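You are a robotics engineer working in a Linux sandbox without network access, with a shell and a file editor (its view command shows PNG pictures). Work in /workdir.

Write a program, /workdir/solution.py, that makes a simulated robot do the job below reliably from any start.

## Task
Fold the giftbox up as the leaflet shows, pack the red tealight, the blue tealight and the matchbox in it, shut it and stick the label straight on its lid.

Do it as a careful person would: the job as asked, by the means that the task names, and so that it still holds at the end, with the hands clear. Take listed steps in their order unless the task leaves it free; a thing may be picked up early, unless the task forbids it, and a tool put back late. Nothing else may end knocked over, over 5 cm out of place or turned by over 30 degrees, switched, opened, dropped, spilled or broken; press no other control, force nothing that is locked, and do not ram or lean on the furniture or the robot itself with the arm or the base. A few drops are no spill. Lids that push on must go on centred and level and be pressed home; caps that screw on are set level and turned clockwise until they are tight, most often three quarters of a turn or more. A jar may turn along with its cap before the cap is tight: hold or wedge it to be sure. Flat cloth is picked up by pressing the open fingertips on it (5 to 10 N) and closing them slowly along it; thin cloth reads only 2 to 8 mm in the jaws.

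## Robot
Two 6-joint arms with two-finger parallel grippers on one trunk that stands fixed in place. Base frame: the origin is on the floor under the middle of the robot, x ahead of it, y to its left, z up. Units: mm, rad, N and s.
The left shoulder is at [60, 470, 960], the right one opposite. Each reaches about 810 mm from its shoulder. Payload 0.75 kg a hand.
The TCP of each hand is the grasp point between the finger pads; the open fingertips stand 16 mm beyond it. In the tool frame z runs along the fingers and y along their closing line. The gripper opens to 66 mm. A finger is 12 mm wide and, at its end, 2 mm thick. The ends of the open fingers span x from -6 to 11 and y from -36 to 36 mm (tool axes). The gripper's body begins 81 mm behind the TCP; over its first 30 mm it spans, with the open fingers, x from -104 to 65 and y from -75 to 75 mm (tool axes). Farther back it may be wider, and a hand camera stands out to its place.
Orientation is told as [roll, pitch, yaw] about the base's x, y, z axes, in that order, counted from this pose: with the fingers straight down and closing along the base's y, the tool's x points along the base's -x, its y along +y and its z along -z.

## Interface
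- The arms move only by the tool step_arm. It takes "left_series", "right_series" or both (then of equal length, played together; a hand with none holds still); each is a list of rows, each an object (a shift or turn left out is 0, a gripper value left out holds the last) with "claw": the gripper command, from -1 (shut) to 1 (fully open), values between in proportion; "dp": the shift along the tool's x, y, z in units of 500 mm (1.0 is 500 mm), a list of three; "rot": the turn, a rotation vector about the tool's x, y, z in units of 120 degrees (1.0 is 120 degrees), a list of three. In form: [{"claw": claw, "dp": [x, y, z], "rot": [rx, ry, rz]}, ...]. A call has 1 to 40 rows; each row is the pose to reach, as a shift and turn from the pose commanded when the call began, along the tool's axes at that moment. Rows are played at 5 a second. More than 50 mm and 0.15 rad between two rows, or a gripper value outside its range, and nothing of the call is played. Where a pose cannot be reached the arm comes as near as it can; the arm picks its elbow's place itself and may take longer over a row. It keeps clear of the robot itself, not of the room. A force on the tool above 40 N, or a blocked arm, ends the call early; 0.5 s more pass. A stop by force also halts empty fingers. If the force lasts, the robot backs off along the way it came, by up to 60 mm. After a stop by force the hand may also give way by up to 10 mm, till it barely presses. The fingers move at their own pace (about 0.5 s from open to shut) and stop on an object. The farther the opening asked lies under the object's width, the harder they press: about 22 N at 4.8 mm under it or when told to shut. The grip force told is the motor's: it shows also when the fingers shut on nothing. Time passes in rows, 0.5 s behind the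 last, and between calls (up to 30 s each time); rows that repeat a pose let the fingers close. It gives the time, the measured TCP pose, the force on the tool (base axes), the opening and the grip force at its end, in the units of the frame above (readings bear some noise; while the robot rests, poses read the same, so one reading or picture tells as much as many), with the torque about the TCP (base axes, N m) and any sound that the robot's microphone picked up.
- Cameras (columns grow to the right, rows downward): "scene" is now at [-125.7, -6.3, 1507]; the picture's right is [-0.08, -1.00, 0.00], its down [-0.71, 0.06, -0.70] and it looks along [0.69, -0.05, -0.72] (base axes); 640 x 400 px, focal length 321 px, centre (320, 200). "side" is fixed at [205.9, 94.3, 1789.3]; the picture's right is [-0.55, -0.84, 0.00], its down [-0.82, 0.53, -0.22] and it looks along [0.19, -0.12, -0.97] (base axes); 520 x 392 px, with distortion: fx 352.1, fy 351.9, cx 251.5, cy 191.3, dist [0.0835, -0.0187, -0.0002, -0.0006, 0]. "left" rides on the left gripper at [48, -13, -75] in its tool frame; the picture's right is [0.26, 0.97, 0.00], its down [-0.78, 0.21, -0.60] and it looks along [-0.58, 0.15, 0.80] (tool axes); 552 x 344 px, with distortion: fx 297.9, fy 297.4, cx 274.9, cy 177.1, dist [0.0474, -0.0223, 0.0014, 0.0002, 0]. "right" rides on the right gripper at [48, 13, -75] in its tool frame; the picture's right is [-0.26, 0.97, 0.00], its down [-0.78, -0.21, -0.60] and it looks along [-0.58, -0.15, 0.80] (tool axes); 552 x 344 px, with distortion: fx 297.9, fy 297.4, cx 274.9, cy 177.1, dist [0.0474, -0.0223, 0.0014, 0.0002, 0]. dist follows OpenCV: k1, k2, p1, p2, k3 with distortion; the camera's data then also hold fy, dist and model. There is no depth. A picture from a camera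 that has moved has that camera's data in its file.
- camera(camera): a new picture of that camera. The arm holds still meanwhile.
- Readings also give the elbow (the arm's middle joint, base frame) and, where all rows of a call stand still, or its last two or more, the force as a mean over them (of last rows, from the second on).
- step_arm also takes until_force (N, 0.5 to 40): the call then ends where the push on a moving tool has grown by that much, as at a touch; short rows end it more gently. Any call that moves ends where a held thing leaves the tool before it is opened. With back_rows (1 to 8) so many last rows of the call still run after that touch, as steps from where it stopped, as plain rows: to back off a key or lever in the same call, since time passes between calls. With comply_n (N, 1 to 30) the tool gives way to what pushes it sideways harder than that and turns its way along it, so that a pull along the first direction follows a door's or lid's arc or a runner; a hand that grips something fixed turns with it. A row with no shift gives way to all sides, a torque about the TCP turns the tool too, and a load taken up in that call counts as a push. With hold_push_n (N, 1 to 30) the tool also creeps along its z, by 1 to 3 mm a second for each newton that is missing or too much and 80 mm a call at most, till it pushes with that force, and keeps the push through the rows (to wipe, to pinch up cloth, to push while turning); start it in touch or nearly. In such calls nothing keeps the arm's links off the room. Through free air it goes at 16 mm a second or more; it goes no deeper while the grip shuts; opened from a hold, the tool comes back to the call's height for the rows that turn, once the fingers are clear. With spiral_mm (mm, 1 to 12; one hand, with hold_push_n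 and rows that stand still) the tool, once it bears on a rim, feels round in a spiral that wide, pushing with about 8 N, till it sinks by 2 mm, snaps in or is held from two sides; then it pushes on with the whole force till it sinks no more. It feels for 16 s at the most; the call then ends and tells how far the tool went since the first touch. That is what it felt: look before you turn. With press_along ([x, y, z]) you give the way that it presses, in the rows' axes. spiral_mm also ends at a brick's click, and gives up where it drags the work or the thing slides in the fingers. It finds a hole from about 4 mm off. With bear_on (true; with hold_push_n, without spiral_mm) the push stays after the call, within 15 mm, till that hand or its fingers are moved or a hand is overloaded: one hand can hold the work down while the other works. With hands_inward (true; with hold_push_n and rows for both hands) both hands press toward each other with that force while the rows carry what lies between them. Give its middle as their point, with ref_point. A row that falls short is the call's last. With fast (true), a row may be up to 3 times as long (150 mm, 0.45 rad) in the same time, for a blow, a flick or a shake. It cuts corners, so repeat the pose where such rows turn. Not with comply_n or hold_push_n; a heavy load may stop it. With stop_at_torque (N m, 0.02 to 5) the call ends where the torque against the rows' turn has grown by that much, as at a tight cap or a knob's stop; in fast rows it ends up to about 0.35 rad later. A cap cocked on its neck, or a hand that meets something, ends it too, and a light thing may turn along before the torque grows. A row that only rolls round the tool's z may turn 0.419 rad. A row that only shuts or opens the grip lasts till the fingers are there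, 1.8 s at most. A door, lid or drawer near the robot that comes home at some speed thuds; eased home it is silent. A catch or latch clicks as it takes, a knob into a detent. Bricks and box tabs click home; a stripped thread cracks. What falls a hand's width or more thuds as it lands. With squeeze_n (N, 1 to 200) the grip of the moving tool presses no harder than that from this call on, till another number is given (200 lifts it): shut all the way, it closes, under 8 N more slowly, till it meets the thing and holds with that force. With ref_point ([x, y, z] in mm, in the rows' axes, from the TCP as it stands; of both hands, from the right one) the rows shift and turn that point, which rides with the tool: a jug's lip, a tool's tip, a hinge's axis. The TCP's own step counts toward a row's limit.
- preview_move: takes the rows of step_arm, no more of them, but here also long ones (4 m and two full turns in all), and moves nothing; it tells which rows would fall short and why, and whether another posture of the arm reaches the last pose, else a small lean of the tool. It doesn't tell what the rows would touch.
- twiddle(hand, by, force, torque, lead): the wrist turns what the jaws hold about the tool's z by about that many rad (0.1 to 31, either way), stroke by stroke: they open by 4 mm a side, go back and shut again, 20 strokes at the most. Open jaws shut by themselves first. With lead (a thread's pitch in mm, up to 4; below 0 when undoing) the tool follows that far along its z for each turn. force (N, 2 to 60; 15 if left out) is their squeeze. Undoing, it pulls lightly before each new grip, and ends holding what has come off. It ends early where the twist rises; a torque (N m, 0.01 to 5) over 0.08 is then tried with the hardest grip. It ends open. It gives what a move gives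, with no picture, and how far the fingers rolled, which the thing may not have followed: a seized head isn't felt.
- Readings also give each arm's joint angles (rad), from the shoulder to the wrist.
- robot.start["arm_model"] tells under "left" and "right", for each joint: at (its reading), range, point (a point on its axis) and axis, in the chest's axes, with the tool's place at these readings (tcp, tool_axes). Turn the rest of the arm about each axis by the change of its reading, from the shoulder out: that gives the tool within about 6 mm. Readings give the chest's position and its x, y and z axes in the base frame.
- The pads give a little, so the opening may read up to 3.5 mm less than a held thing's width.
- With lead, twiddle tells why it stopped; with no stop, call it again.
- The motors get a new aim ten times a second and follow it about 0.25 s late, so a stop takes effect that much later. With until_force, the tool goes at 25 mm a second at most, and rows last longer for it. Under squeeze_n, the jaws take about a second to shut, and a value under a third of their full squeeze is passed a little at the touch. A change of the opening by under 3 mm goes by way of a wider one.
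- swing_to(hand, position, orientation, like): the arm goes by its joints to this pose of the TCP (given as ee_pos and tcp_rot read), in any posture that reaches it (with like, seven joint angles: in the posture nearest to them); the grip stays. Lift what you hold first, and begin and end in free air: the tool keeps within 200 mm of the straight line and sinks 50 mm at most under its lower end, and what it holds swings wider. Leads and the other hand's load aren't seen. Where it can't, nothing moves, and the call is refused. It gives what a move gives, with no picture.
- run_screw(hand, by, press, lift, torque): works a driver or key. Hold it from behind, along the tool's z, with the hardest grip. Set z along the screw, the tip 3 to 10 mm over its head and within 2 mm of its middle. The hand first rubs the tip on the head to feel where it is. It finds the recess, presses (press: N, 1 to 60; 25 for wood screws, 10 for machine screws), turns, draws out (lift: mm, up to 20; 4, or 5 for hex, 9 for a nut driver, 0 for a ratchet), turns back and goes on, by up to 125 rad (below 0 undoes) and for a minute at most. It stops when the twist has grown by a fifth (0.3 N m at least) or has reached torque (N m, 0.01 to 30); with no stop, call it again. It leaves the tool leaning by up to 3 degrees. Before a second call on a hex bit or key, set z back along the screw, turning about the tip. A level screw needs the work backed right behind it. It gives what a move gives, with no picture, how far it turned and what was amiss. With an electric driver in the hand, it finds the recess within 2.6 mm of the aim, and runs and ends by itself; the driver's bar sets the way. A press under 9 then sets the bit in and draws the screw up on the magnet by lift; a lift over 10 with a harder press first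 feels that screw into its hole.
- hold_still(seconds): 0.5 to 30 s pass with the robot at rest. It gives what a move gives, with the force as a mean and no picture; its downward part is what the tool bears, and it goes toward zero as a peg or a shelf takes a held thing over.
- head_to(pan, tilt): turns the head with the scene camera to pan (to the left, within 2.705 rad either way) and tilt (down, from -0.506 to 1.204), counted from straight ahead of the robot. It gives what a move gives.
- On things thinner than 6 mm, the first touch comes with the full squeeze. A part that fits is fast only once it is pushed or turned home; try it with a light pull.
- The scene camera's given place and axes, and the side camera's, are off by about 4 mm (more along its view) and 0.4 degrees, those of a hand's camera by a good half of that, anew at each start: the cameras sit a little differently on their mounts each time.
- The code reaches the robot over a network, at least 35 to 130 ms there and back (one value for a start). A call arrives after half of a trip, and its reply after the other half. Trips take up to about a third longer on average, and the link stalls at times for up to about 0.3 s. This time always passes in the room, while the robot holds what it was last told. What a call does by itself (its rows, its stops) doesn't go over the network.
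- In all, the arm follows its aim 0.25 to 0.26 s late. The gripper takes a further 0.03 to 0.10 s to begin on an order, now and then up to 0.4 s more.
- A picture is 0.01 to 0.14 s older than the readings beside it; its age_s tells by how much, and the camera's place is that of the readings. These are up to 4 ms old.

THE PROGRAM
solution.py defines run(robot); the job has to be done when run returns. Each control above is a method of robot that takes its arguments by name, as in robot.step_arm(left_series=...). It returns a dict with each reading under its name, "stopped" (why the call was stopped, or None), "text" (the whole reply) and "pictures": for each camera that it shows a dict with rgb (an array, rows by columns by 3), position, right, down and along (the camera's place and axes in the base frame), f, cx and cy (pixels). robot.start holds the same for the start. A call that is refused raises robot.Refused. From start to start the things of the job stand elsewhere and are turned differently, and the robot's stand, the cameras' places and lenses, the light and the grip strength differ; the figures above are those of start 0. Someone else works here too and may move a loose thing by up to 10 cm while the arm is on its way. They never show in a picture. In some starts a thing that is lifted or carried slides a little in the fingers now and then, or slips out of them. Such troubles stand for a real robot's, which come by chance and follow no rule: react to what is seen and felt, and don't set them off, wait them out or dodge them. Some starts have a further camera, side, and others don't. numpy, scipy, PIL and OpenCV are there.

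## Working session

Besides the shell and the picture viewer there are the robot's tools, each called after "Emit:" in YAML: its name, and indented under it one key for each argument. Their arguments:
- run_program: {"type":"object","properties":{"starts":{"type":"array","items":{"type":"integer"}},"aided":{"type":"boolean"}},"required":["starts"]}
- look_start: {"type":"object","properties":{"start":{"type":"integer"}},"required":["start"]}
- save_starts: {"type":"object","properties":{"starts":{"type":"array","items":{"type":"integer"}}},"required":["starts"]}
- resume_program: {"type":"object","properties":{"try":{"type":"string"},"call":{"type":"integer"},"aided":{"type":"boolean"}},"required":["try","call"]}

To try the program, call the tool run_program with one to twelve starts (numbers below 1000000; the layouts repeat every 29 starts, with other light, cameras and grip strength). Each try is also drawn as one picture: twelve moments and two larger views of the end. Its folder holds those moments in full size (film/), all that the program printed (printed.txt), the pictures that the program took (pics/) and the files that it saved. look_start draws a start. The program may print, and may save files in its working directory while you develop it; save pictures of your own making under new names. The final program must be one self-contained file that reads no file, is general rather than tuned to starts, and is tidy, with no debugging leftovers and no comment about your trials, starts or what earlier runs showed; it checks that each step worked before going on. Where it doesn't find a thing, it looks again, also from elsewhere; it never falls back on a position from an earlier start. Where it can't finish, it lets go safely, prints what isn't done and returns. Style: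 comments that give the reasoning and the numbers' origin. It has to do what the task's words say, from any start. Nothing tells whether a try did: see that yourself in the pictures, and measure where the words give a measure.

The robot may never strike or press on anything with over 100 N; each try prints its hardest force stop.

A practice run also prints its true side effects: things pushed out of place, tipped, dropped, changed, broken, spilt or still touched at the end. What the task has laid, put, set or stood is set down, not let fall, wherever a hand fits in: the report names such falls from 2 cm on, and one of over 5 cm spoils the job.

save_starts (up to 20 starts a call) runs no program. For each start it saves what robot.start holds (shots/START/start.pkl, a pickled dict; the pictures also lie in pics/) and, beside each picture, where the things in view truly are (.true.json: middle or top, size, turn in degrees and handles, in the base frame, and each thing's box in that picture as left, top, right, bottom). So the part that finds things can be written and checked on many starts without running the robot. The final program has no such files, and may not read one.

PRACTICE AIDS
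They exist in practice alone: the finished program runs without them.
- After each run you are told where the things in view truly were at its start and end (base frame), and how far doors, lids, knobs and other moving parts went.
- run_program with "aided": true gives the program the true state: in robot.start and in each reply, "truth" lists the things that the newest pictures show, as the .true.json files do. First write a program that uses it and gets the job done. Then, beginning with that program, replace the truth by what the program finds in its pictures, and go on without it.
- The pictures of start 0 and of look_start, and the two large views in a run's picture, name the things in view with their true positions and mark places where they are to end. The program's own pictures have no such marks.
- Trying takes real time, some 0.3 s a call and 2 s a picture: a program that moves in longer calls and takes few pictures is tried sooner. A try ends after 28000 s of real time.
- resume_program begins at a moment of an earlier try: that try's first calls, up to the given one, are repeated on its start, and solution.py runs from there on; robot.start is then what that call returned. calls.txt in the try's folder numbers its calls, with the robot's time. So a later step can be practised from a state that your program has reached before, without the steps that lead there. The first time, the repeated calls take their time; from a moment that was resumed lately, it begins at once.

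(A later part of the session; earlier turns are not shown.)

```bash
cd /workdir/dev; cat dv.py g1.py mk.sh lg.sh; cat p4_shapes.py
```

```text
import pickle, time, sys, types, inspect
np.set_printoptions(linewidth=200,suppress=True,precision=1)
SHORT={'giftbox ':'','right ':'R','left ':'L',' wall':'','outer':'out','inner':'in','front':'f','back':'b',' ear':'ear','lid wing':'wing',' flap':''}
def short(n):
    for a,b in SHORT.items(): n=n.replace(a,b)
    return n
TN={'f':'front','b':'back','lid':'lid','tuck':'tuck'}
for _s,_c in((-1,'L'),(1,'R')):
    TN.update({_c+'out':('outer',_s),_c+'wall top':('top',_s),_c+'top':('top',_s),_c+'in':('inner',_s),_c+'fear':('front ear',_s),_c+'bear':('back ear',_s),_c+'wing':('wing',_s)})
TOP=[c for c in(globals().get(n) for n in('Job','Labeller','Closer','Packer','Folder')) if c][0]
class Dev(TOP):
    tol=22; use_truth=False; pictures=('scene',); quiet=False; keep=None
    def __init__(s,robot):
        s.n=0; s.truth={}; s.shown={}; s.offset=np.zeros(3); s.worst={}; s.absorb(robot.start); super().__init__(robot)
    def absorb(s,r):
        for t in r.get('truth',[]): s.truth[short(t['name'])]=dict(t,n=s.n)
    def call(s,name,**k):
        r=super().call(name,**k); s.n+=1; s.absorb(r)
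        if name=='camera': pickle.dump(dict(n=s.n,looking=getattr(s,'looking',None),laden=set(s.room.laden),where=[f.function for f in inspect.stack(0)[1:7]],things=s.things,pivot=getattr(s,'pivot',None),cam=k['camera'],pic=r['pictures'][k['camera']],arms=s.arms,head=s.head_error,truth=s.truth,box=s.box,offset=s.offset),open('view_%03d.pkl'%s.n,'wb'))
        if r['stopped']:
            open('log.txt','a').write('   STOP %d %s\n'%(s.n,r['stopped'][:110]))
            if not s.quiet or 'left the' not in r['stopped']: s.quiet or print('   STOP',s.n,r['stopped'][:110])
        for l in r['text'].split('\n'):
            if l.split(':')[0].replace('left_','').replace('right_','') not in('time_s','ee_pos','tcp_rot','contact_force','torque','opening','grasp_force','joint angles','elbow','chest position','chest axes','head pan, tilt','mean force','taken','stops so far') and 'joints allow' not in l and not l.startswith('stopped'): (print if not s.quiet else lambda *a:open('log.txt','a').write(' '.join(map(str,a))+'\n'))('   TEXT',s.n,l[:160])
        return r
    def play(s,paths,*a,**k):
        s.last=list(paths); return super().play(paths,*a,**k)
    def pic(s,*cams):
        for c in cams: s.call('camera',camera=c)
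    def tplace(s):
        t=s.truth['giftbox']; return np.r_[apply(s.W(),t['centre'])[:2],t['yaw']*DEG+s.offset[2]]
    def tfolds(s,age=1):
        o={n:s.truth[k]['now'] for k,n in TN.items() if k in s.truth and s.truth[k]['n']>=s.n-age}
        for c in 'LR':
            for k,n,y in((c+'bear','back',46),(c+'fear','front',-46)):
                if TN[k] in o and n not in o and 'pivot' in s.truth[k]:
                    ax=np.array(s.truth[k]['axis']); o[n]=np.degrees(np.arctan2(abs(ax[2]),np.sign(y)*ax[0]*np.sign(ax[2])))
            k=c+'wall top' if c+'wall top' in s.truth else c+'top'; n=TN[c+'out']
            if TN[k] in o and n not in o and 'pivot' in s.truth[k]:
                t=s.truth['giftbox']; p=rz(-t['yaw']*DEG)@(np.array(s.truth[k]['pivot'])-[*t['centre'][:2],749]); o[n]=np.degrees(np.arctan2(p[2],abs(p[0])-116))
        return {n:a for n,a in o.items() if a<175}
    def changes(s):
        o=[]
        for k,t in s.truth.items():
            if 'now' in t and abs(t['now']-s.shown.get(k,0))>1.5: o.append('%s %.0f'%(k.replace('wall ',''),t['now'])); s.shown[k]=t['now']
        if 'giftbox' in s.truth and s.box is not None:
            d=s.tplace()-s.box.place; d=np.r_[rz(-s.box.place[2])[:2,:2]@d[:2],(d[2]/DEG+180)%360-180]; t=s.truth['giftbox']
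            if abs(d).max()>1.2 or t['tilt']: o.append('box off %s t%s'%(d,t['tilt']))
        return ', '.join(sorted(o))
    def note(s,*w,hands=None):
        o='%d %s t%.0f '%(s.n,' '.join(map(str,w)),s.reply['time_s']); B=np.eye(4) if s.box is None else s.box.frame
        for h in hands or getattr(s,'last',[]):
            a=s.arms[h]; o+='%s e%s F%s o%.1f '%(h[0],B[:3,:3].T@-s.miss(h),np.round(B[:3,:3].T@a.force).astype(int),a.opening)
        o+='| '+s.changes(); open('log.txt','a').write(o+'\n')
        if not s.quiet or (w[0].split()[0] in('RETRY','MISHAP','FAR','SLID')): print(o[:230])
    def sync(s,n0,what):
        F=s.tfolds(s.n-n0); d=s.tplace()-s.box.place; d=np.r_[d[:2],wrapped(d[2])/DEG]
        bad=' '.join('%s %.0f/%.0f'%(n,s.box[n],a) for n,a in F.items() if abs(s.box[n]-a)>6 and a>-8 and not('ear' in n[0] and s.box['outer',n[1]]>70))
        s.note('FAR' if np.abs(d).max()>5 or bad else what,bad,hands=[]); s.save()
    def look(s,side,target=LOW,doubtful=()):
        s.looking=dict(side=side,target=target,doubtful=doubtful,first=s.n)
        n0=s.n; super().look(side,target,doubtful); s.sync(n0,'look:')
    def glance(s,*hands):
        s.looking=dict(side=0,target=None,doubtful=(),first=s.n)
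        n0=s.n; super().glance(*hands); s.sync(n0,'glance:')
    def save(s,name='state'):
        d={k:v for k,v in s.__dict__.items() if k not in('robot','log','reply') and not callable(v)}
        pickle.dump(d,open('%s_%d.pkl'%(name,s.n),'wb'))
    def load(s,path):
        s.__dict__.update(pickle.load(open('/workdir/runs/'+path,'rb')))
        if not hasattr(s.room,'laden'): s.room.laden=set()
        for a in s.arms.values(): a.band=np.clip(a.band,.6*a.BAND,1.5*a.BAND)
        return s
    def W(g):
        c=getattr(g,'pivot',np.array([386.4,-19,0])); return frame(rz(g.offset[2]),c+[*g.offset[:2],0])@frame(p=-c)
    def tframe(g,k):
        t=g.truth[k]; return g.W()@frame(rz(t['yaw']*DEG),[*t['centre'][:2],t['centre'][2]-t['size'][2]/2])
    def find_box(g):
        super().find_box()
        t=g.truth['giftbox']; g.pivot=np.r_[t['centre'][:2],0]; g.offset=g.box.place-[*t['centre'][:2],t['yaw']*DEG]; g.offset[2]=(g.offset[2]+np.pi)%(2*np.pi)-np.pi
        g.note('offset',g.offset*[1,1,1/DEG],'board',g.board.low,g.board.high,'label',g.label.frame[:3,3]-g.tframe('label')[:3,3],*[g.terr(t) for t in g.things.values()]); g.save()
    def terr(g,t):
        if t.name not in g.truth: return t.name+' ?'
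        F=g.tframe(t.name); return '%s %.2f d%s%s'%(t.name[:3],getattr(t,'score',0),t.place[:3]-F[:3,3],'' if t.round else ' y%.0f'%(wrapped(2*(t.place[3]-heading(F)-np.pi/2))/2/DEG))
    def seen(g,t,view,around=None):
        r=super().seen(t,view,around); g.note('seen' if r else 'FAR unseen',g.terr(t),'tilt',g.truth.get(t.name,{}).get('tilt'),hands=[]); g.save(); return r
    def look_at_label(g):
        super().look_at_label(); F=inverse(g.tframe('label'))@g.label.frame; g.note('label err',F[:3,3],turn_of(F[:3,:3])/DEG,g.label.score)
    def peel(g):
        super().peel(); l=Label(g.label.frame); r=l.find([g.view(RIGHT)],8,1.5); g.note('left on feeder',r,l.score)
    def label_error(g,*a):
        r=super().label_error(*a); g.note('label true',g.inlabel()); return r
    def inlabel(g):
        F=inverse(frame(rz(g.tplace()[2]),[*g.tplace()[:2],MAT]))@g.tframe('label'); return '%s yaw %.1f tilt %s size %s'%(F[:3,3],np.arctan2(F[1,0],F[0,0])/DEG,g.truth['label']['tilt'],g.truth['label']['size'])
    def inbox(g):
        B=frame(rz(g.tplace()[2]),[*g.tplace()[:2],MAT])
        for k in g.things:
            F=inverse(B)@g.tframe(k); print('   ',k,F[:3,3],'yaw %.0f tilt'%(np.arctan2(F[1,0],F[0,0])/DEG),g.truth[k]['tilt'],'age',g.n-g.truth[k]['n'])
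def gaps(g,hand,T,o,angles,name=None):
    out={}; P=panel_poses(angles,g.box.frame); C={n:apply(P[n],PANEL_POINTS[n]) for n in P}
    C['other']=g.room.obstacles(hand,box=False,without=list(g.room.solids)); C.update(g.room.solids)
    for n,p in C.items():
        p=((p-T[:3,3])@T[:3,:3]).astype(np.float32); p=p[(np.abs(p-[-20,0,-100])<[115,100,140]).all(1)]
        if len(p): out[n]=min(body_distance(hand,p).min(),99 if name and n in name else finger_distance(p,o).min())-1
    pts=apply(T,hand_shell(hand,o)); out['deck']=np.max(pts[:,::2]-DECK,axis=1).min()-10; out['mat']=pts[:,2].min()-MAT
    out['leaflet']=(pts[48*2:,2]-TABLE-.6*(pts[48*2:,0]-g.room.leaflet)).min()
    out['strain']=10-10*strain(g.arms[hand],T)
    return out
def overlay(model,view,reach=3,S=1.0,flip=False):
    im=cv2.resize(view.rgb.clip(0,255).astype(np.uint8)[:,:,::-1],None,fx=S,fy=S,interpolation=cv2.INTER_CUBIC)
    _,_,uv,_,backed=model.edges(view); m=model.match(view,reach); ok=(m.weight>0)&(abs(m.misses(model.poses()))<1.5)
    for p,b,o,e in zip(uv,backed,ok,m.expected):
        c=(128,128,128) if not e else ((255,255,0) if b else (0,255,255)) if o else ((255,0,0) if b else (0,0,255))
        cv2.circle(im,tuple(np.round(((p+.5)*S-.5)*8).astype(int)),8,c,-1,cv2.LINE_AA,3)
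    return im[::-1,::-1].copy() if flip else im
def tile(ims,cols,out='/workdir/pics/a.png'):
    H=max(i.shape[0] for i in ims);W=max(i.shape[1] for i in ims); M=np.zeros((H*((len(ims)+cols-1)//cols),W*cols,3),np.uint8)
    for k,i in enumerate(ims): M[k//cols*H:k//cols*H+i.shape[0],k%cols*W:k%cols*W+i.shape[1]]=i
    cv2.imwrite(out,M)
_cm=camera_mount
def camera_mount(hand,reply): return _cm(hand,reply) if hand in reply['pictures'] else None
_m=types.ModuleType('devsol'); sys.modules['devsol']=_m
for _k,_v in list(globals().items()):
    if isinstance(_v,type) and _v.__module__==globals().get('__name__','builtins'): _v.__module__='devsol'; setattr(_m,_k,_v)
def run(robot):
    g=Dev(robot); g.quiet=True; t=time.time()
    try: r=g.run(); print('UNDONE '+r if r else 'DONE',g.n)
    except Exception as e: print('CRASH',g.n,repr(e)[:200],['%s:%d'%(f.function,f.lineno) for f in inspect.trace(0)][2:8])
    print('n %d robot %.0f cpu %.0f real %.0f'%(g.n,g.reply['time_s'],time.process_time(),time.time()-t))
#!/bin/bash
cd /workdir/dev; (echo "import os; os.environ[\"OMP_NUM_THREADS\"]=os.environ[\"OPENBLAS_NUM_THREADS\"]=\"1\""; cat p[0-9a-z]_*.py dv.py $1) > ../solution.py; python3 -m py_compile ../solution.py
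#!/bin/bash
# lg.sh run from to
awk -v a=$2 -v b=$3 '{n=$1; if($1=="TEXT"||$1=="STOP")n=$2; if(n>=a&&n<=b)print}' /workdir/runs/$1/log.txt | grep -v " cal \|look: t[0-9]* .*| $" | cut -c1-${4:-175}


# ---------------------------------------------------------------- the box's geometry
# Box axes: X to the right, Y toward the lid, Z up, from the middle of the floor panel, on the mat.
# Outlines and creases (mm) are measured on the flat blank. The card is 2 mm thick and folds about
# its middle; a positive angle folds a panel toward the side that lies up.

CARD = 2.0
MIDDLE = (0, 66, 0)                      # of the flat blank
RIM = 49.0                               # height of the finished tray


def both_sides(half):
    return half + [(-x, y) for x, y in half[::-1]]


def blank_panels():
    """name: (the panel it hangs on, a point of its crease, the way it points from there, outline)."""
    ear = [(113.5, 48), (151, 48), (155.5, 52), (155.5, 75.5), (132, 90.2), (113.5, 91.5)]
    panels = {
        "floor": (None, (0, 0), (0, 1), both_sides([(116, -46), (116, 46)])),
        "front": ("floor", (0, -46), (0, -1), both_sides([(113.3, -46), (113.3, -93)])),
        "back": ("floor", (0, 46), (0, 1), both_sides([(113.3, 46), (113.3, 93)])),
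        "lid": ("back", (0, 93), (0, 1), both_sides([(108, 93), (108, 183)])),
        "tuck": ("lid", (0, 183), (0, 1), both_sides([(104, 183), (104, 207), (101, 214), (97, 219.5),
                                                      (92, 223), (85, 225)]))}
    for s in (-1, 1):
        for name, parent, x, outline in (
                ("outer", "floor", 116, [(116, -47), (163, -47), (163, 47), (116, 47)]),
                ("top", ("outer", s), 163, [(163, -44), (168, -44), (168, 44), (163, 44)]),
                ("inner", ("top", s), 168, [(168, -44), (213.4, -40.8), (213.4, 40.8), (168, 44)]),
                ("front ear", "front", 113.5, [(x, -y) for x, y in ear]),
                ("back ear", "back", 113.5, ear),
                ("wing", "lid", 107.5, [(107.5, 95), (118, 98), (128, 105.5), (137.5, 117), (147, 133.5),
                                        (147, 165), (107.5, 178.8)])):
            panels[name, s] = (parent, (s * x, 0), (s, 0), [(s * x, y) for x, y in outline])
    return panels


PANELS = blank_panels()


def panel_poses(angles, box=np.eye(4)):
    """For each panel, the motion that takes it from the flat blank to these angles (degrees)."""
    poses = {}
    for name, (parent, point, way, _) in PANELS.items():
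        pivot = np.array([*point, CARD / 2])
        R = turn(angles.get(name, 0) * DEG * np.array([way[1], -way[0], 0.0]))
        poses[name] = (box if parent is None else poses[parent]) @ frame(R, pivot - R @ pivot)
    return poses


def along_outline(outline, step):
    """Points at most `step` apart round an outline."""
    corners = np.array(outline, float)
    return np.vstack([np.linspace(a, b, int(np.ceil(np.linalg.norm(b - a) / step)), endpoint=False)
                      for a, b in zip(corners, np.roll(corners, -1, 0))])


def panel_points(outline, step=7.0):
    """Points in a panel's middle plane: close together on its rim, a grid within."""
    corners = np.array(outline, np.float32)
    low, high = corners.min(0), corners.max(0)
    grid = [(x, y) for x in np.arange(low[0] + step / 2, high[0], step) for y in np.arange(low[1] + step / 2, high[1], step)
            if cv2.pointPolygonTest(corners, (float(x), float(y)), True) > 2]
    flat = np.vstack([along_outline(outline, 3.0), np.reshape(grid, (-1, 2))])
    return np.c_[flat, np.full(len(flat), CARD / 2)]


PANEL_POINTS = {name: panel_points(panel[3]) for name, panel in PANELS.items()}


# ---------------------------------------------------------------- the hand's geometry
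# Convex parts in tool axes (mm), from the robot's description and the hand's look in the cameras.

def block(xs, ys, zs):
    return np.array([(x, y, z) for x in xs for y in ys for z in zs], float)


class Convex:
    def __init__(self, corners):
        self.corners = np.asarray(corners, float)
        self.planes = np.unique(ConvexHull(self.corners).equations.round(5), axis=0).astype(np.float32)

    def distance(self, points):
        """How far points lie outside (never more than truly); below zero inside."""
        return (self.planes[:, :3] @ points.T + self.planes[:, 3:]).max(0)


# The finger on the +y side when shut, by its cross-sections; the other is its mirror image.
FINGER = Convex(np.vstack([block((-1, 8.5), (0, 2), [16]), block((-19, 19), (3.5, 22), [-35]),
                           block((-28, 28), (5, 26), [-55, -80])]))
BODY = {hand: [Convex(block((-30, 30), (-76, 76), (-103, -77))),                    # the fingers' rail
               Convex(block((-35, 32), (-38, 38), (-215, -100))),                   # motor and wrist
               Convex(block((-112, -25), (-28, 28), (-143, -96))),                  # the big camera
               Convex(block((25, 67), 13 * MIRROR[hand] + np.array([-13, 13]), (-98, -72)))]
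        for hand in HANDS}


def finger_distance(points, opening):
    folded = points.copy()
    folded[:, 1] = np.abs(folded[:, 1]) - opening / 2
    return FINGER.distance(folded)


def body_distance(hand, points):
    return np.min([part.distance(points) for part in BODY[hand]], 0)


def hand_corners(hand, opening):
    finger = FINGER.corners + [0, opening / 2, 0]
    return np.vstack([finger, finger * [1, -1, 1]] + [part.corners for part in BODY[hand]])
```

```bash
cd /workdir/dev; cat p6_sight.py
```

```text
# ---------------------------------------------------------------- seeing

MAT = 748.0                              # height of the green board's top over the floor
AHEAD = rz(-90 * DEG)                    # box axes when its front faces the robot


def camera_pose(picture):
    axes = Rotation.from_matrix(np.array([picture["right"], picture["down"], picture["along"]]).T)
    return frame(axes.as_matrix(), picture["position"])


def ramp(values, start, end):
    return np.clip((values - start) / (end - start), 0, 1)


def sample(image, uv, border=0):
    """An image's values at the pixel positions uv (rows by columns by 2)."""
    return cv2.remap(image, uv.astype(np.float32), None, cv2.INTER_LINEAR, borderValue=border)


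class View:
    """One picture, sorted by colour. `place()` gives the camera's pose by the present calibration.

    log(R B / G^2) hardly changes with light or colour cast: it is 0.35 on the pink card, -0.6 on
    the green mat, 1.3 on the red tealight and 0 on all that is white, grey or black.
    """

    def __init__(self, picture, place):
        self.place, self.slopes = place, {}
        self.lens = np.array([picture["f"], picture.get("fy", picture["f"])])
        self.centre = np.array([picture["cx"], picture["cy"]])
        self.dist = np.array(picture.get("dist", np.zeros(5)), float)
        self.rgb = cv2.GaussianBlur(picture["rgb"].astype(np.float32), (0, 0), 0.7)
        red, green, blue = np.log(self.rgb + 3).transpose(2, 0, 1)
        self.magenta, self.warmth = red + blue - 2 * green, red - blue
        least = np.interp(self.rgb[..., 0], [235, 250], [0.17, 0.06])                   # overexposed card pales
        self.card = (self.magenta > least) & (self.magenta < 0.8) & (self.rgb[..., 0] > 80)
        self.blind = (self.rgb.max(2) < 95) & (self.magenta > -0.25) & ~self.card       # robot, feeder
        self.mat = self.magenta < -0.3
        # What each pixel says for (1) or against the box showing there; the box has white flowers, but no green.
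        self.says = np.where(self.card, 1, np.where(self.mat, -1, -0.3 * ~self.blind)).astype(np.float32)
        self.pale = (ramp(self.rgb[..., 1], 110, 135) * (np.abs(self.magenta) < 0.22) * (np.abs(self.warmth - 0.1) < 0.35)
                     * ~self.card)                                                      # table, label, matchbox

    def pixels(self, points):
        """Where points, given in the camera's axes, show in the picture."""
        x, y = np.moveaxis(np.clip(points[..., :2] / np.maximum(points[..., 2:], 1), -1.6, 1.6), -1, 0)
        k1, k2, p1, p2, k3 = self.dist
        r = np.minimum(x * x + y * y, 1.6)                  # the lens model holds within the picture only
        gain = 1 + r * (k1 + r * (k2 + r * k3))
        return np.stack([x * gain + 2 * p1 * x * y + p2 * (r + 2 * x * x),
                         y * gain + 2 * p2 * x * y + p1 * (r + 2 * y * y)], -1) * self.lens + self.centre

    def project(self, points):
        return self.pixels(apply(inverse(self.place()), points))

    def rays(self, uv):
        flat = cv2.undistortPoints(((uv - self.centre) / self.lens).reshape(-1, 1, 2), np.eye(3), self.dist)
        return np.c_[flat[:, 0], np.ones(len(flat))]

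    def hide(self, solid):
        """Disregard what a convex solid (corners in the camera's axes) covers."""
        points = np.vstack([np.linspace(a, b, 8) for a in solid for b in solid])
        uv = self.pixels(points[points[:, 2] > 8])
        mask = cv2.fillConvexPoly(np.zeros(self.card.shape, np.uint8), cv2.convexHull(uv.astype(np.int32)), 1)
        mask = (cv2.dilate(mask, np.ones((13, 13), np.uint8)) > 0) & (self.rgb.max(2) < 125)
        self.blind |= mask
        self.card &= ~mask
        self.says[mask] = 0

    def find_edges(self, uv, normal, reach, fits, channel=0):
        """From each point, the way along its normal to the nearest edge that `fits` (nan if none).

        `fits` is given a function that samples an image so many pixels beyond the candidates.
        """
        steps = np.arange(-reach - 1, reach + 2)
        line = uv[:, None] + steps[:, None] * normal[:, None]
        if channel not in self.slopes:
            self.slopes[channel] = np.dstack([cv2.Sobel(self.rgb[..., channel], cv2.CV_32F, 1 - k, k) / 8 for k in (0, 1)])
        slope = sample(self.slopes[channel], line)
        across = np.abs((slope * normal[:, None]).sum(2))
        good = (across > 0.8 * np.linalg.norm(slope, axis=2)) & (across > 1.5 + 0.012 * sample(self.rgb, line)[..., channel])
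        good &= fits(lambda image, by, border=0: sample(image.astype(np.float32), line + by * normal[:, None], border))
        before, peak, after = across[:, :-2], across[:, 1:-1], across[:, 2:]
        good = good[:, 1:-1] & (peak > before) & (peak >= after)
        good &= peak > 0.4 * ndimage.maximum_filter1d(peak * good, 9, axis=1)
        exact = steps[1:-1] + 0.5 * (before - after) / np.minimum(before - 2 * peak + after, -1e-6)
        best = np.where(good, np.abs(exact), np.inf).argmin(1)
        rows = np.arange(len(uv))
        return np.where(good[rows, best], exact[rows, best], np.nan)

    def sight_planes(self, uv, normal):
        """Normals of the planes through the camera and the edges that run through uv."""
        planes = np.cross(self.rays(uv), self.rays(uv + normal @ [[0, 1], [-1, 0]]))
        return planes * self.lens[0] / np.linalg.norm(planes[:, :2], axis=1)[:, None]


def rim_samples():
    """Points 4 mm apart on all panels' rims: the panel's number, the point, the way outward."""
    rows = []
    for number, (_, _, _, outline) in enumerate(PANELS.values()):
        corners = np.array(outline, float)
        for a, b in zip(corners, np.roll(corners, -1, 0)):
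            count = int(np.linalg.norm(b - a) / 4)
            outward = unit([b[1] - a[1], a[0] - b[0]]) if count else np.zeros(2)
            outward *= np.sign(outward @ (a - corners.mean(0)))
            rows += [(number, *(a + (b - a) * (k + 0.5) / count), *outward) for k in range(count)]
    rows = np.array(rows)
    x, y = np.abs(rows[:, 1]), rows[:, 2]
    rows = rows[~((x < 13) & (y < -90)) & ~((x > 210) & (np.abs(y) < 13))]       # the thumb notch, the tabs
    flat = np.zeros(len(rows))
    return rows[:, 0].astype(int), np.c_[rows[:, 1:3], flat], np.c_[rows[:, 3:5], flat]


NAMES = list(PANELS)
RIM_PANEL, RIM_POINT, RIM_OUTWARD = rim_samples()
COARSE_OUTLINES = [np.insert(along_outline(panel[3], 25), 2, CARD / 2, 1) for panel in PANELS.values()]
PANEL_SIDES = [ConvexHull(panel[3]).equations for panel in PANELS.values()]


class Box:
    """The giftbox as last seen: `place` (x, y, yaw) on the mat and the angles of its creases."""

    def __init__(self, place):
        self.place = np.array(place, float)
        self.folds = np.zeros(len(NAMES))

    def __getitem__(self, name):
        return self.folds[NAMES.index(name)]

    def __setitem__(self, name, angle):
        self.folds[NAMES.index(name)] = angle

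    @property
    def angles(self):
        return dict(zip(NAMES, self.folds))

    @property
    def frame(self):
        return frame(rz(self.place[2]), [*self.place[:2], MAT])

    def poses(self):
        return np.array(list(panel_poses(self.angles, self.frame).values()))

    def edges(self, view):
        """Rim points that the view can show: panel, point, pixel, normal, and if card lies behind."""
        poses = inverse(view.place()) @ self.poses()
        R, origin = poses[RIM_PANEL, :3, :3], poses[RIM_PANEL, :3, 3]
        point, outward = np.einsum("nij,nj->ni", R, RIM_POINT) + origin, np.einsum("nij,nj->ni", R, RIM_OUTWARD)
        along = np.cross(R[:, :, 2], outward)
        aside = np.cross(along, point)
        aside *= (np.sign((aside * outward).sum(1) + 1e-9) / np.linalg.norm(aside, axis=1))[:, None]
        # Of the card's two faces, the one whose rim shows farther out makes the edge.
        upper = CARD * ((aside * R[:, :, 2]).sum(1) > 0)[:, None]
        point = point + upper * R[:, :, 2]
        uv = view.pixels(point)
        normal = (view.pixels(point + along) - uv) @ [[0, 1], [-1, 0]]
        length = np.linalg.norm(normal, axis=1)
        normal *= (np.sign(((view.pixels(point + aside) - uv) * normal).sum(1)) / np.maximum(length, 1e-9))[:, None]
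        beyond = point + 2.5 * aside
        first = np.full(len(point), np.inf)                 # depth of the first card on the ray just beyond the rim
        for pose, sides in zip(poses, PANEL_SIDES):
            eye, ray = -pose[:3, 3] @ pose[:3, :3], beyond @ pose[:3, :3]
            share = (CARD / 2 - eye[2]) / np.where(np.abs(ray[:, 2]) < 1e-6, 1e-6, ray[:, 2])
            hit = ((eye[:2] + share[:, None] * ray[:, :2]) @ sides[:, :2].T + sides[:, 2]).max(1) < 0.5
            flush = np.abs(eye[2] + point @ pose[:3, 2] - CARD / 2) < 4      # the card runs on: no edge shows
            first = np.where(hit & (share > 0), np.minimum(first, share * point[:, 2] * ~flush), first)
        keep = (point[:, 2] > 30) & (first > point[:, 2] + 9) & (length * point[:, 2] > 0.25 * view.lens[0])
        keep &= (uv > 5).all(1) & (uv < np.array(view.card.shape[::-1]) - 6).all(1)
        return RIM_PANEL[keep], (RIM_POINT + upper * [0, 0, 1])[keep], uv[keep], normal[keep], np.isfinite(first[keep])

    def cover(self, view):
        """The card-coloured area (mm2) within the box's outline in a picture, less the area that is not."""
        poses, mask = inverse(view.place()) @ self.poses(), np.zeros(view.card.shape, np.uint8)
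        for pose, outline in zip(poses, COARSE_OUTLINES):
            points = apply(pose, outline)
            if (points[:, 2] > 20).sum() > 2:
                cv2.fillPoly(mask, [np.rint(8 * view.pixels(points[points[:, 2] > 20])).astype(np.int32)], 1, shift=3)
        return cv2.sumElems(view.says * mask)[0] * (np.linalg.norm(poses[0, :3, 3]) / view.lens[0]) ** 2

    def match(self, view, reach):
        """Pair the rim points with edges in the picture."""
        panel, point, uv, normal, backed = self.edges(view)
        if not len(uv):
            return Match(view, panel, point, point, np.zeros(0), np.zeros(0))

        def fits(at):
            return ((at(view.card, -2.5) > 0.6) & (at(view.blind, 3, 1) < 0.3)
                    & ((at(view.card, 2.5) > 0.5) == backed[:, None]))

        way = view.find_edges(uv, normal, reach, fits)
        hidden = sample(view.blind.astype(np.float32), uv[:, None] + np.array([[-3], [3]]) * normal[:, None]).max(1) > 0.3
        # Card against card shows only by shading, and by either face's rim: it counts for less.
        weight = np.where(backed, 0.3, 1.0)
        planes = view.sight_planes(uv + np.nan_to_num(way)[:, None] * normal, normal)
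        return Match(view, panel, point, planes, weight * np.isfinite(way), weight * ~hidden)


class Match:
    """Model points and the planes of sight that they should lie in."""

    def __init__(self, view, panel, point, planes, weight, expected):
        self.view, self.panel, self.point, self.planes = view, panel, point, planes
        self.weight, self.expected = weight, expected

    def misses(self, poses):
        """In pixels."""
        poses = (inverse(self.view.place()) @ poses)[self.panel]
        seen = np.einsum("nij,nj->ni", poses[:, :3, :3], self.point) + poses[:, :3, 3]
        return (seen * self.planes).sum(1) / seen[:, 2]


def fit(model, views, unknowns, reaches=(20, 12, 6, 4, 3)):
    """Adjust unknowns until the model's edges lie on the pictures' edges.

    An unknown is (array, expected value, spread); the array is changed in place, except where
    the spread is 0. Returns the last matches.
    """
    free = [(array, k, mean[k], spread[k]) for array, mean, spread in unknowns for k in np.flatnonzero(spread)]
    for reach in reaches:
        matches = [model.match(view, reach) for view in views]
        # Neighbouring points share their errors, so ten of them count as one of 1 px.
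        weight = np.concatenate([match.weight for match in matches]) / 10

        def misses():
            poses = model.poses()
            return np.concatenate([match.misses(poses) for match in matches])

        miss, slopes = misses(), []
        for array, k, _, spread in free:
            array[k] += 0.01 * spread
            slopes.append((misses() - miss) / 0.01)
            array[k] -= 0.01 * spread
        slopes = np.array(slopes)
        off, step = np.array([(array[k] - mean) / spread for array, k, mean, spread in free]), np.zeros(len(free))
        for scale in np.array([1, 0.5, 0.3, 0.3]) * reach:
            weighted = slopes * weight / (1 + ((miss + step @ slopes) / scale) ** 2)
            step = -np.linalg.solve(weighted @ slopes.T + np.eye(len(free)), weighted @ miss + off)
        for (array, k, _, spread), change in zip(free, step):
            array[k] += change * spread
    return matches


def agreement(model, matches, within=1.5):
    """The share of the edges that should show which do show where the model has them."""
    poses = model.poses()
    found = sum((match.weight * (np.abs(match.misses(poses)) < within)).sum() for match in matches)
    return found / max(sum(match.expected.sum() for match in matches), 10)


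def merit(box, views):
    """How well the pictures bear the model out, in rim points; 100 mm2 of area count as one."""
    poses, total = box.poses(), 0
    for view in views:
        match = box.match(view, 3)
        total += match.weight @ np.maximum(0, 1 - (match.misses(poses) / 2.5) ** 2) - 0.5 * match.expected.sum()
        total += box.cover(view) / 100
    return total


def crease_states():
    """Groups of creases, each with the states from which a search for its angles sets out."""
    groups = {(name,): np.arange(low, high, step)[:, None] for name, low, high, step in (
        ("back", 0, 130, 10), ("front", 0, 130, 14), ("lid", -5, 100, 10), ("tuck", 0, 120, 16))}
    for s in (-1, 1):
        groups.update({((name, s),): np.arange(-40, 125, 16)[:, None] for name in ("front ear", "back ear", "wing")})
        groups[("outer", s), ("top", s), ("inner", s)] = np.array([
            (0, 0, 0), (5, 12, 5), (3, 30, 8), (10, 55, 20), (25, 30, 10), (42, 32, 8), (55, 40, 15), (52, 55, 42),
            (70, 65, 45), (85, 75, 70), (90, 90, 90)])
    return groups


CREASE_STATES = crease_states()


def locate(box, views, doubtful=()):
    """Bring the model up to date from pictures. Returns the agreement.

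    Creases that are `doubtful`, or whose panels do not show where they should, are sought over
    their whole range; another state is believed only if it is clearly better than the expected one.
    """
    def refine(names, reaches):
        spread = np.array([12.0 if name in names else 4.0 * (name != "floor") for name in NAMES])
        return fit(box, views, [(box.place, box.place.copy(), np.array([6, 6, 2.5 * DEG])),
                                (box.folds, box.folds.copy(), spread)], reaches)

    expected = box.place.copy(), box.folds.copy()
    matches = refine(doubtful, (12, 7, 4, 3))
    if agreement(box, matches) < 0.6:
        first = merit(box, views), box.place.copy(), box.folds.copy()
        box.place[:], box.folds[:] = expected
        slide(box, views[0])
        refine(doubtful, (25, 12, 7, 4, 3))
        if merit(box, views) < first[0]:
            _, box.place[:], box.folds[:] = first
    for names, states in CREASE_STATES.items():
        numbers, poses = [NAMES.index(name) for name in names], box.poses()
        shown, due = 0, 0
        for view in views:
            match = box.match(view, 3)
            own = np.isin(match.panel, numbers)
            shown, due = shown + match.weight @ (own & (np.abs(match.misses(poses)) < 2)), due + match.expected @ own
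        if not set(names) & set(doubtful) and shown > 0.5 * due - 3:
            continue
        best = merit(box, views) + 8, box.folds.copy()
        for state in states:
            box.folds[numbers] = state
            fit(box, views, [(box.folds, box.folds.copy(), 8.0 * np.isin(range(len(NAMES)), numbers))], (9, 4))
            best = max(best, (merit(box, views), box.folds.copy()), key=lambda choice: choice[0])
        box.folds[:] = best[1]
    return agreement(box, refine((), (5, 3)))


def slide(box, view):
    """Seek a box that has been moved: slide and turn its shape over the card-coloured part of a picture."""
    points = np.vstack([apply(pose, PANEL_POINTS[name]) for name, pose in panel_poses(box.angles).items()])
    points = points[np.unique(np.floor(points / 22), axis=0, return_index=True)[1]]
    shifts = np.stack(np.meshgrid(*[np.arange(-120, 121, 6)] * 2, [0]), -1).reshape(-1, 1, 3)
    says, best = cv2.GaussianBlur(view.says, (0, 0), 1.5), (-np.inf, None)
    for by in np.arange(-30, 31, 5) * DEG:
        scores = sample(says, view.project(apply(box.frame @ frame(rz(by)), points) + shifts)).mean(1)
        if scores.max() > best[0]:
            best = scores.max(), box.place + [*shifts[scores.argmax(), 0, :2], by]
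    box.place[:] = best[1]


def from_above(view, image, height, x, y, border=0):
    """An image laid on the level plane at `height`: rows follow the base's x, columns its y."""
    grid = np.stack(np.meshgrid(x, y, [height], indexing="ij"), -1)[:, :, 0]
    return sample(image.astype(np.float32), view.project(grid), border)


def find_blank(view):
    """The flat blank, by sliding its shape over the card-coloured part of the table, or None."""
    cell = 4.0
    x, y = np.arange(0, 900, cell), np.arange(-600, 600, cell)
    seen = from_above(view, np.where(view.card, 1, np.where(view.blind, 0, -1)), MAT + CARD, x, y)
    best = (0, None)
    for yaw in np.arange(-180, 180, 4) * DEG:
        shape = np.zeros((141, 141), np.float32)
        for _, _, _, outline in PANELS.values():
            cv2.fillConvexPoly(shape, np.rint(np.array(outline) @ rz(yaw)[1::-1, :2].T / cell + 70).astype(np.int32), 1)
        scores = cv2.matchTemplate(seen, 2 * shape - cv2.dilate(shape, np.ones((9, 9))), cv2.TM_CCORR) / shape.sum()
        row, column = np.unravel_index(scores.argmax(), scores.shape)
        if scores.max() > best[0]:
            best = (scores.max(), (x[row + 70], y[column + 70], yaw))
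    if best[0] < 0.6:
        return None
    box = Box(best[1])
    fit(box, [view], [(box.place, box.place.copy(), np.array([10, 10, 5 * DEG]))], (6, 4, 3, 2))
    return box


def hand_view(arm, picture):
    q = arm.q.copy()
    view = View(picture, lambda: arm.camera_at(q))
    finger = np.maximum(FINGER.corners, [-99, -99, -55]) + [0, arm.opening / 2, 0]
    for side in (1, -1):
        view.hide(apply(inverse(arm.mount), finger * [1, side, 1]))
    return view


def camera_mount(hand, reply):
    """The hand camera's pose in tool axes, as the robot tells it."""
    axes = Rotation.from_euler("xyz", reply[hand + "_tcp_rot"]).as_matrix() @ DOWN
    return frame(axes.T @ camera_pose(reply["pictures"][hand])[:3, :3], [47.8, 12.8 * MIRROR[hand], -74.4])
```

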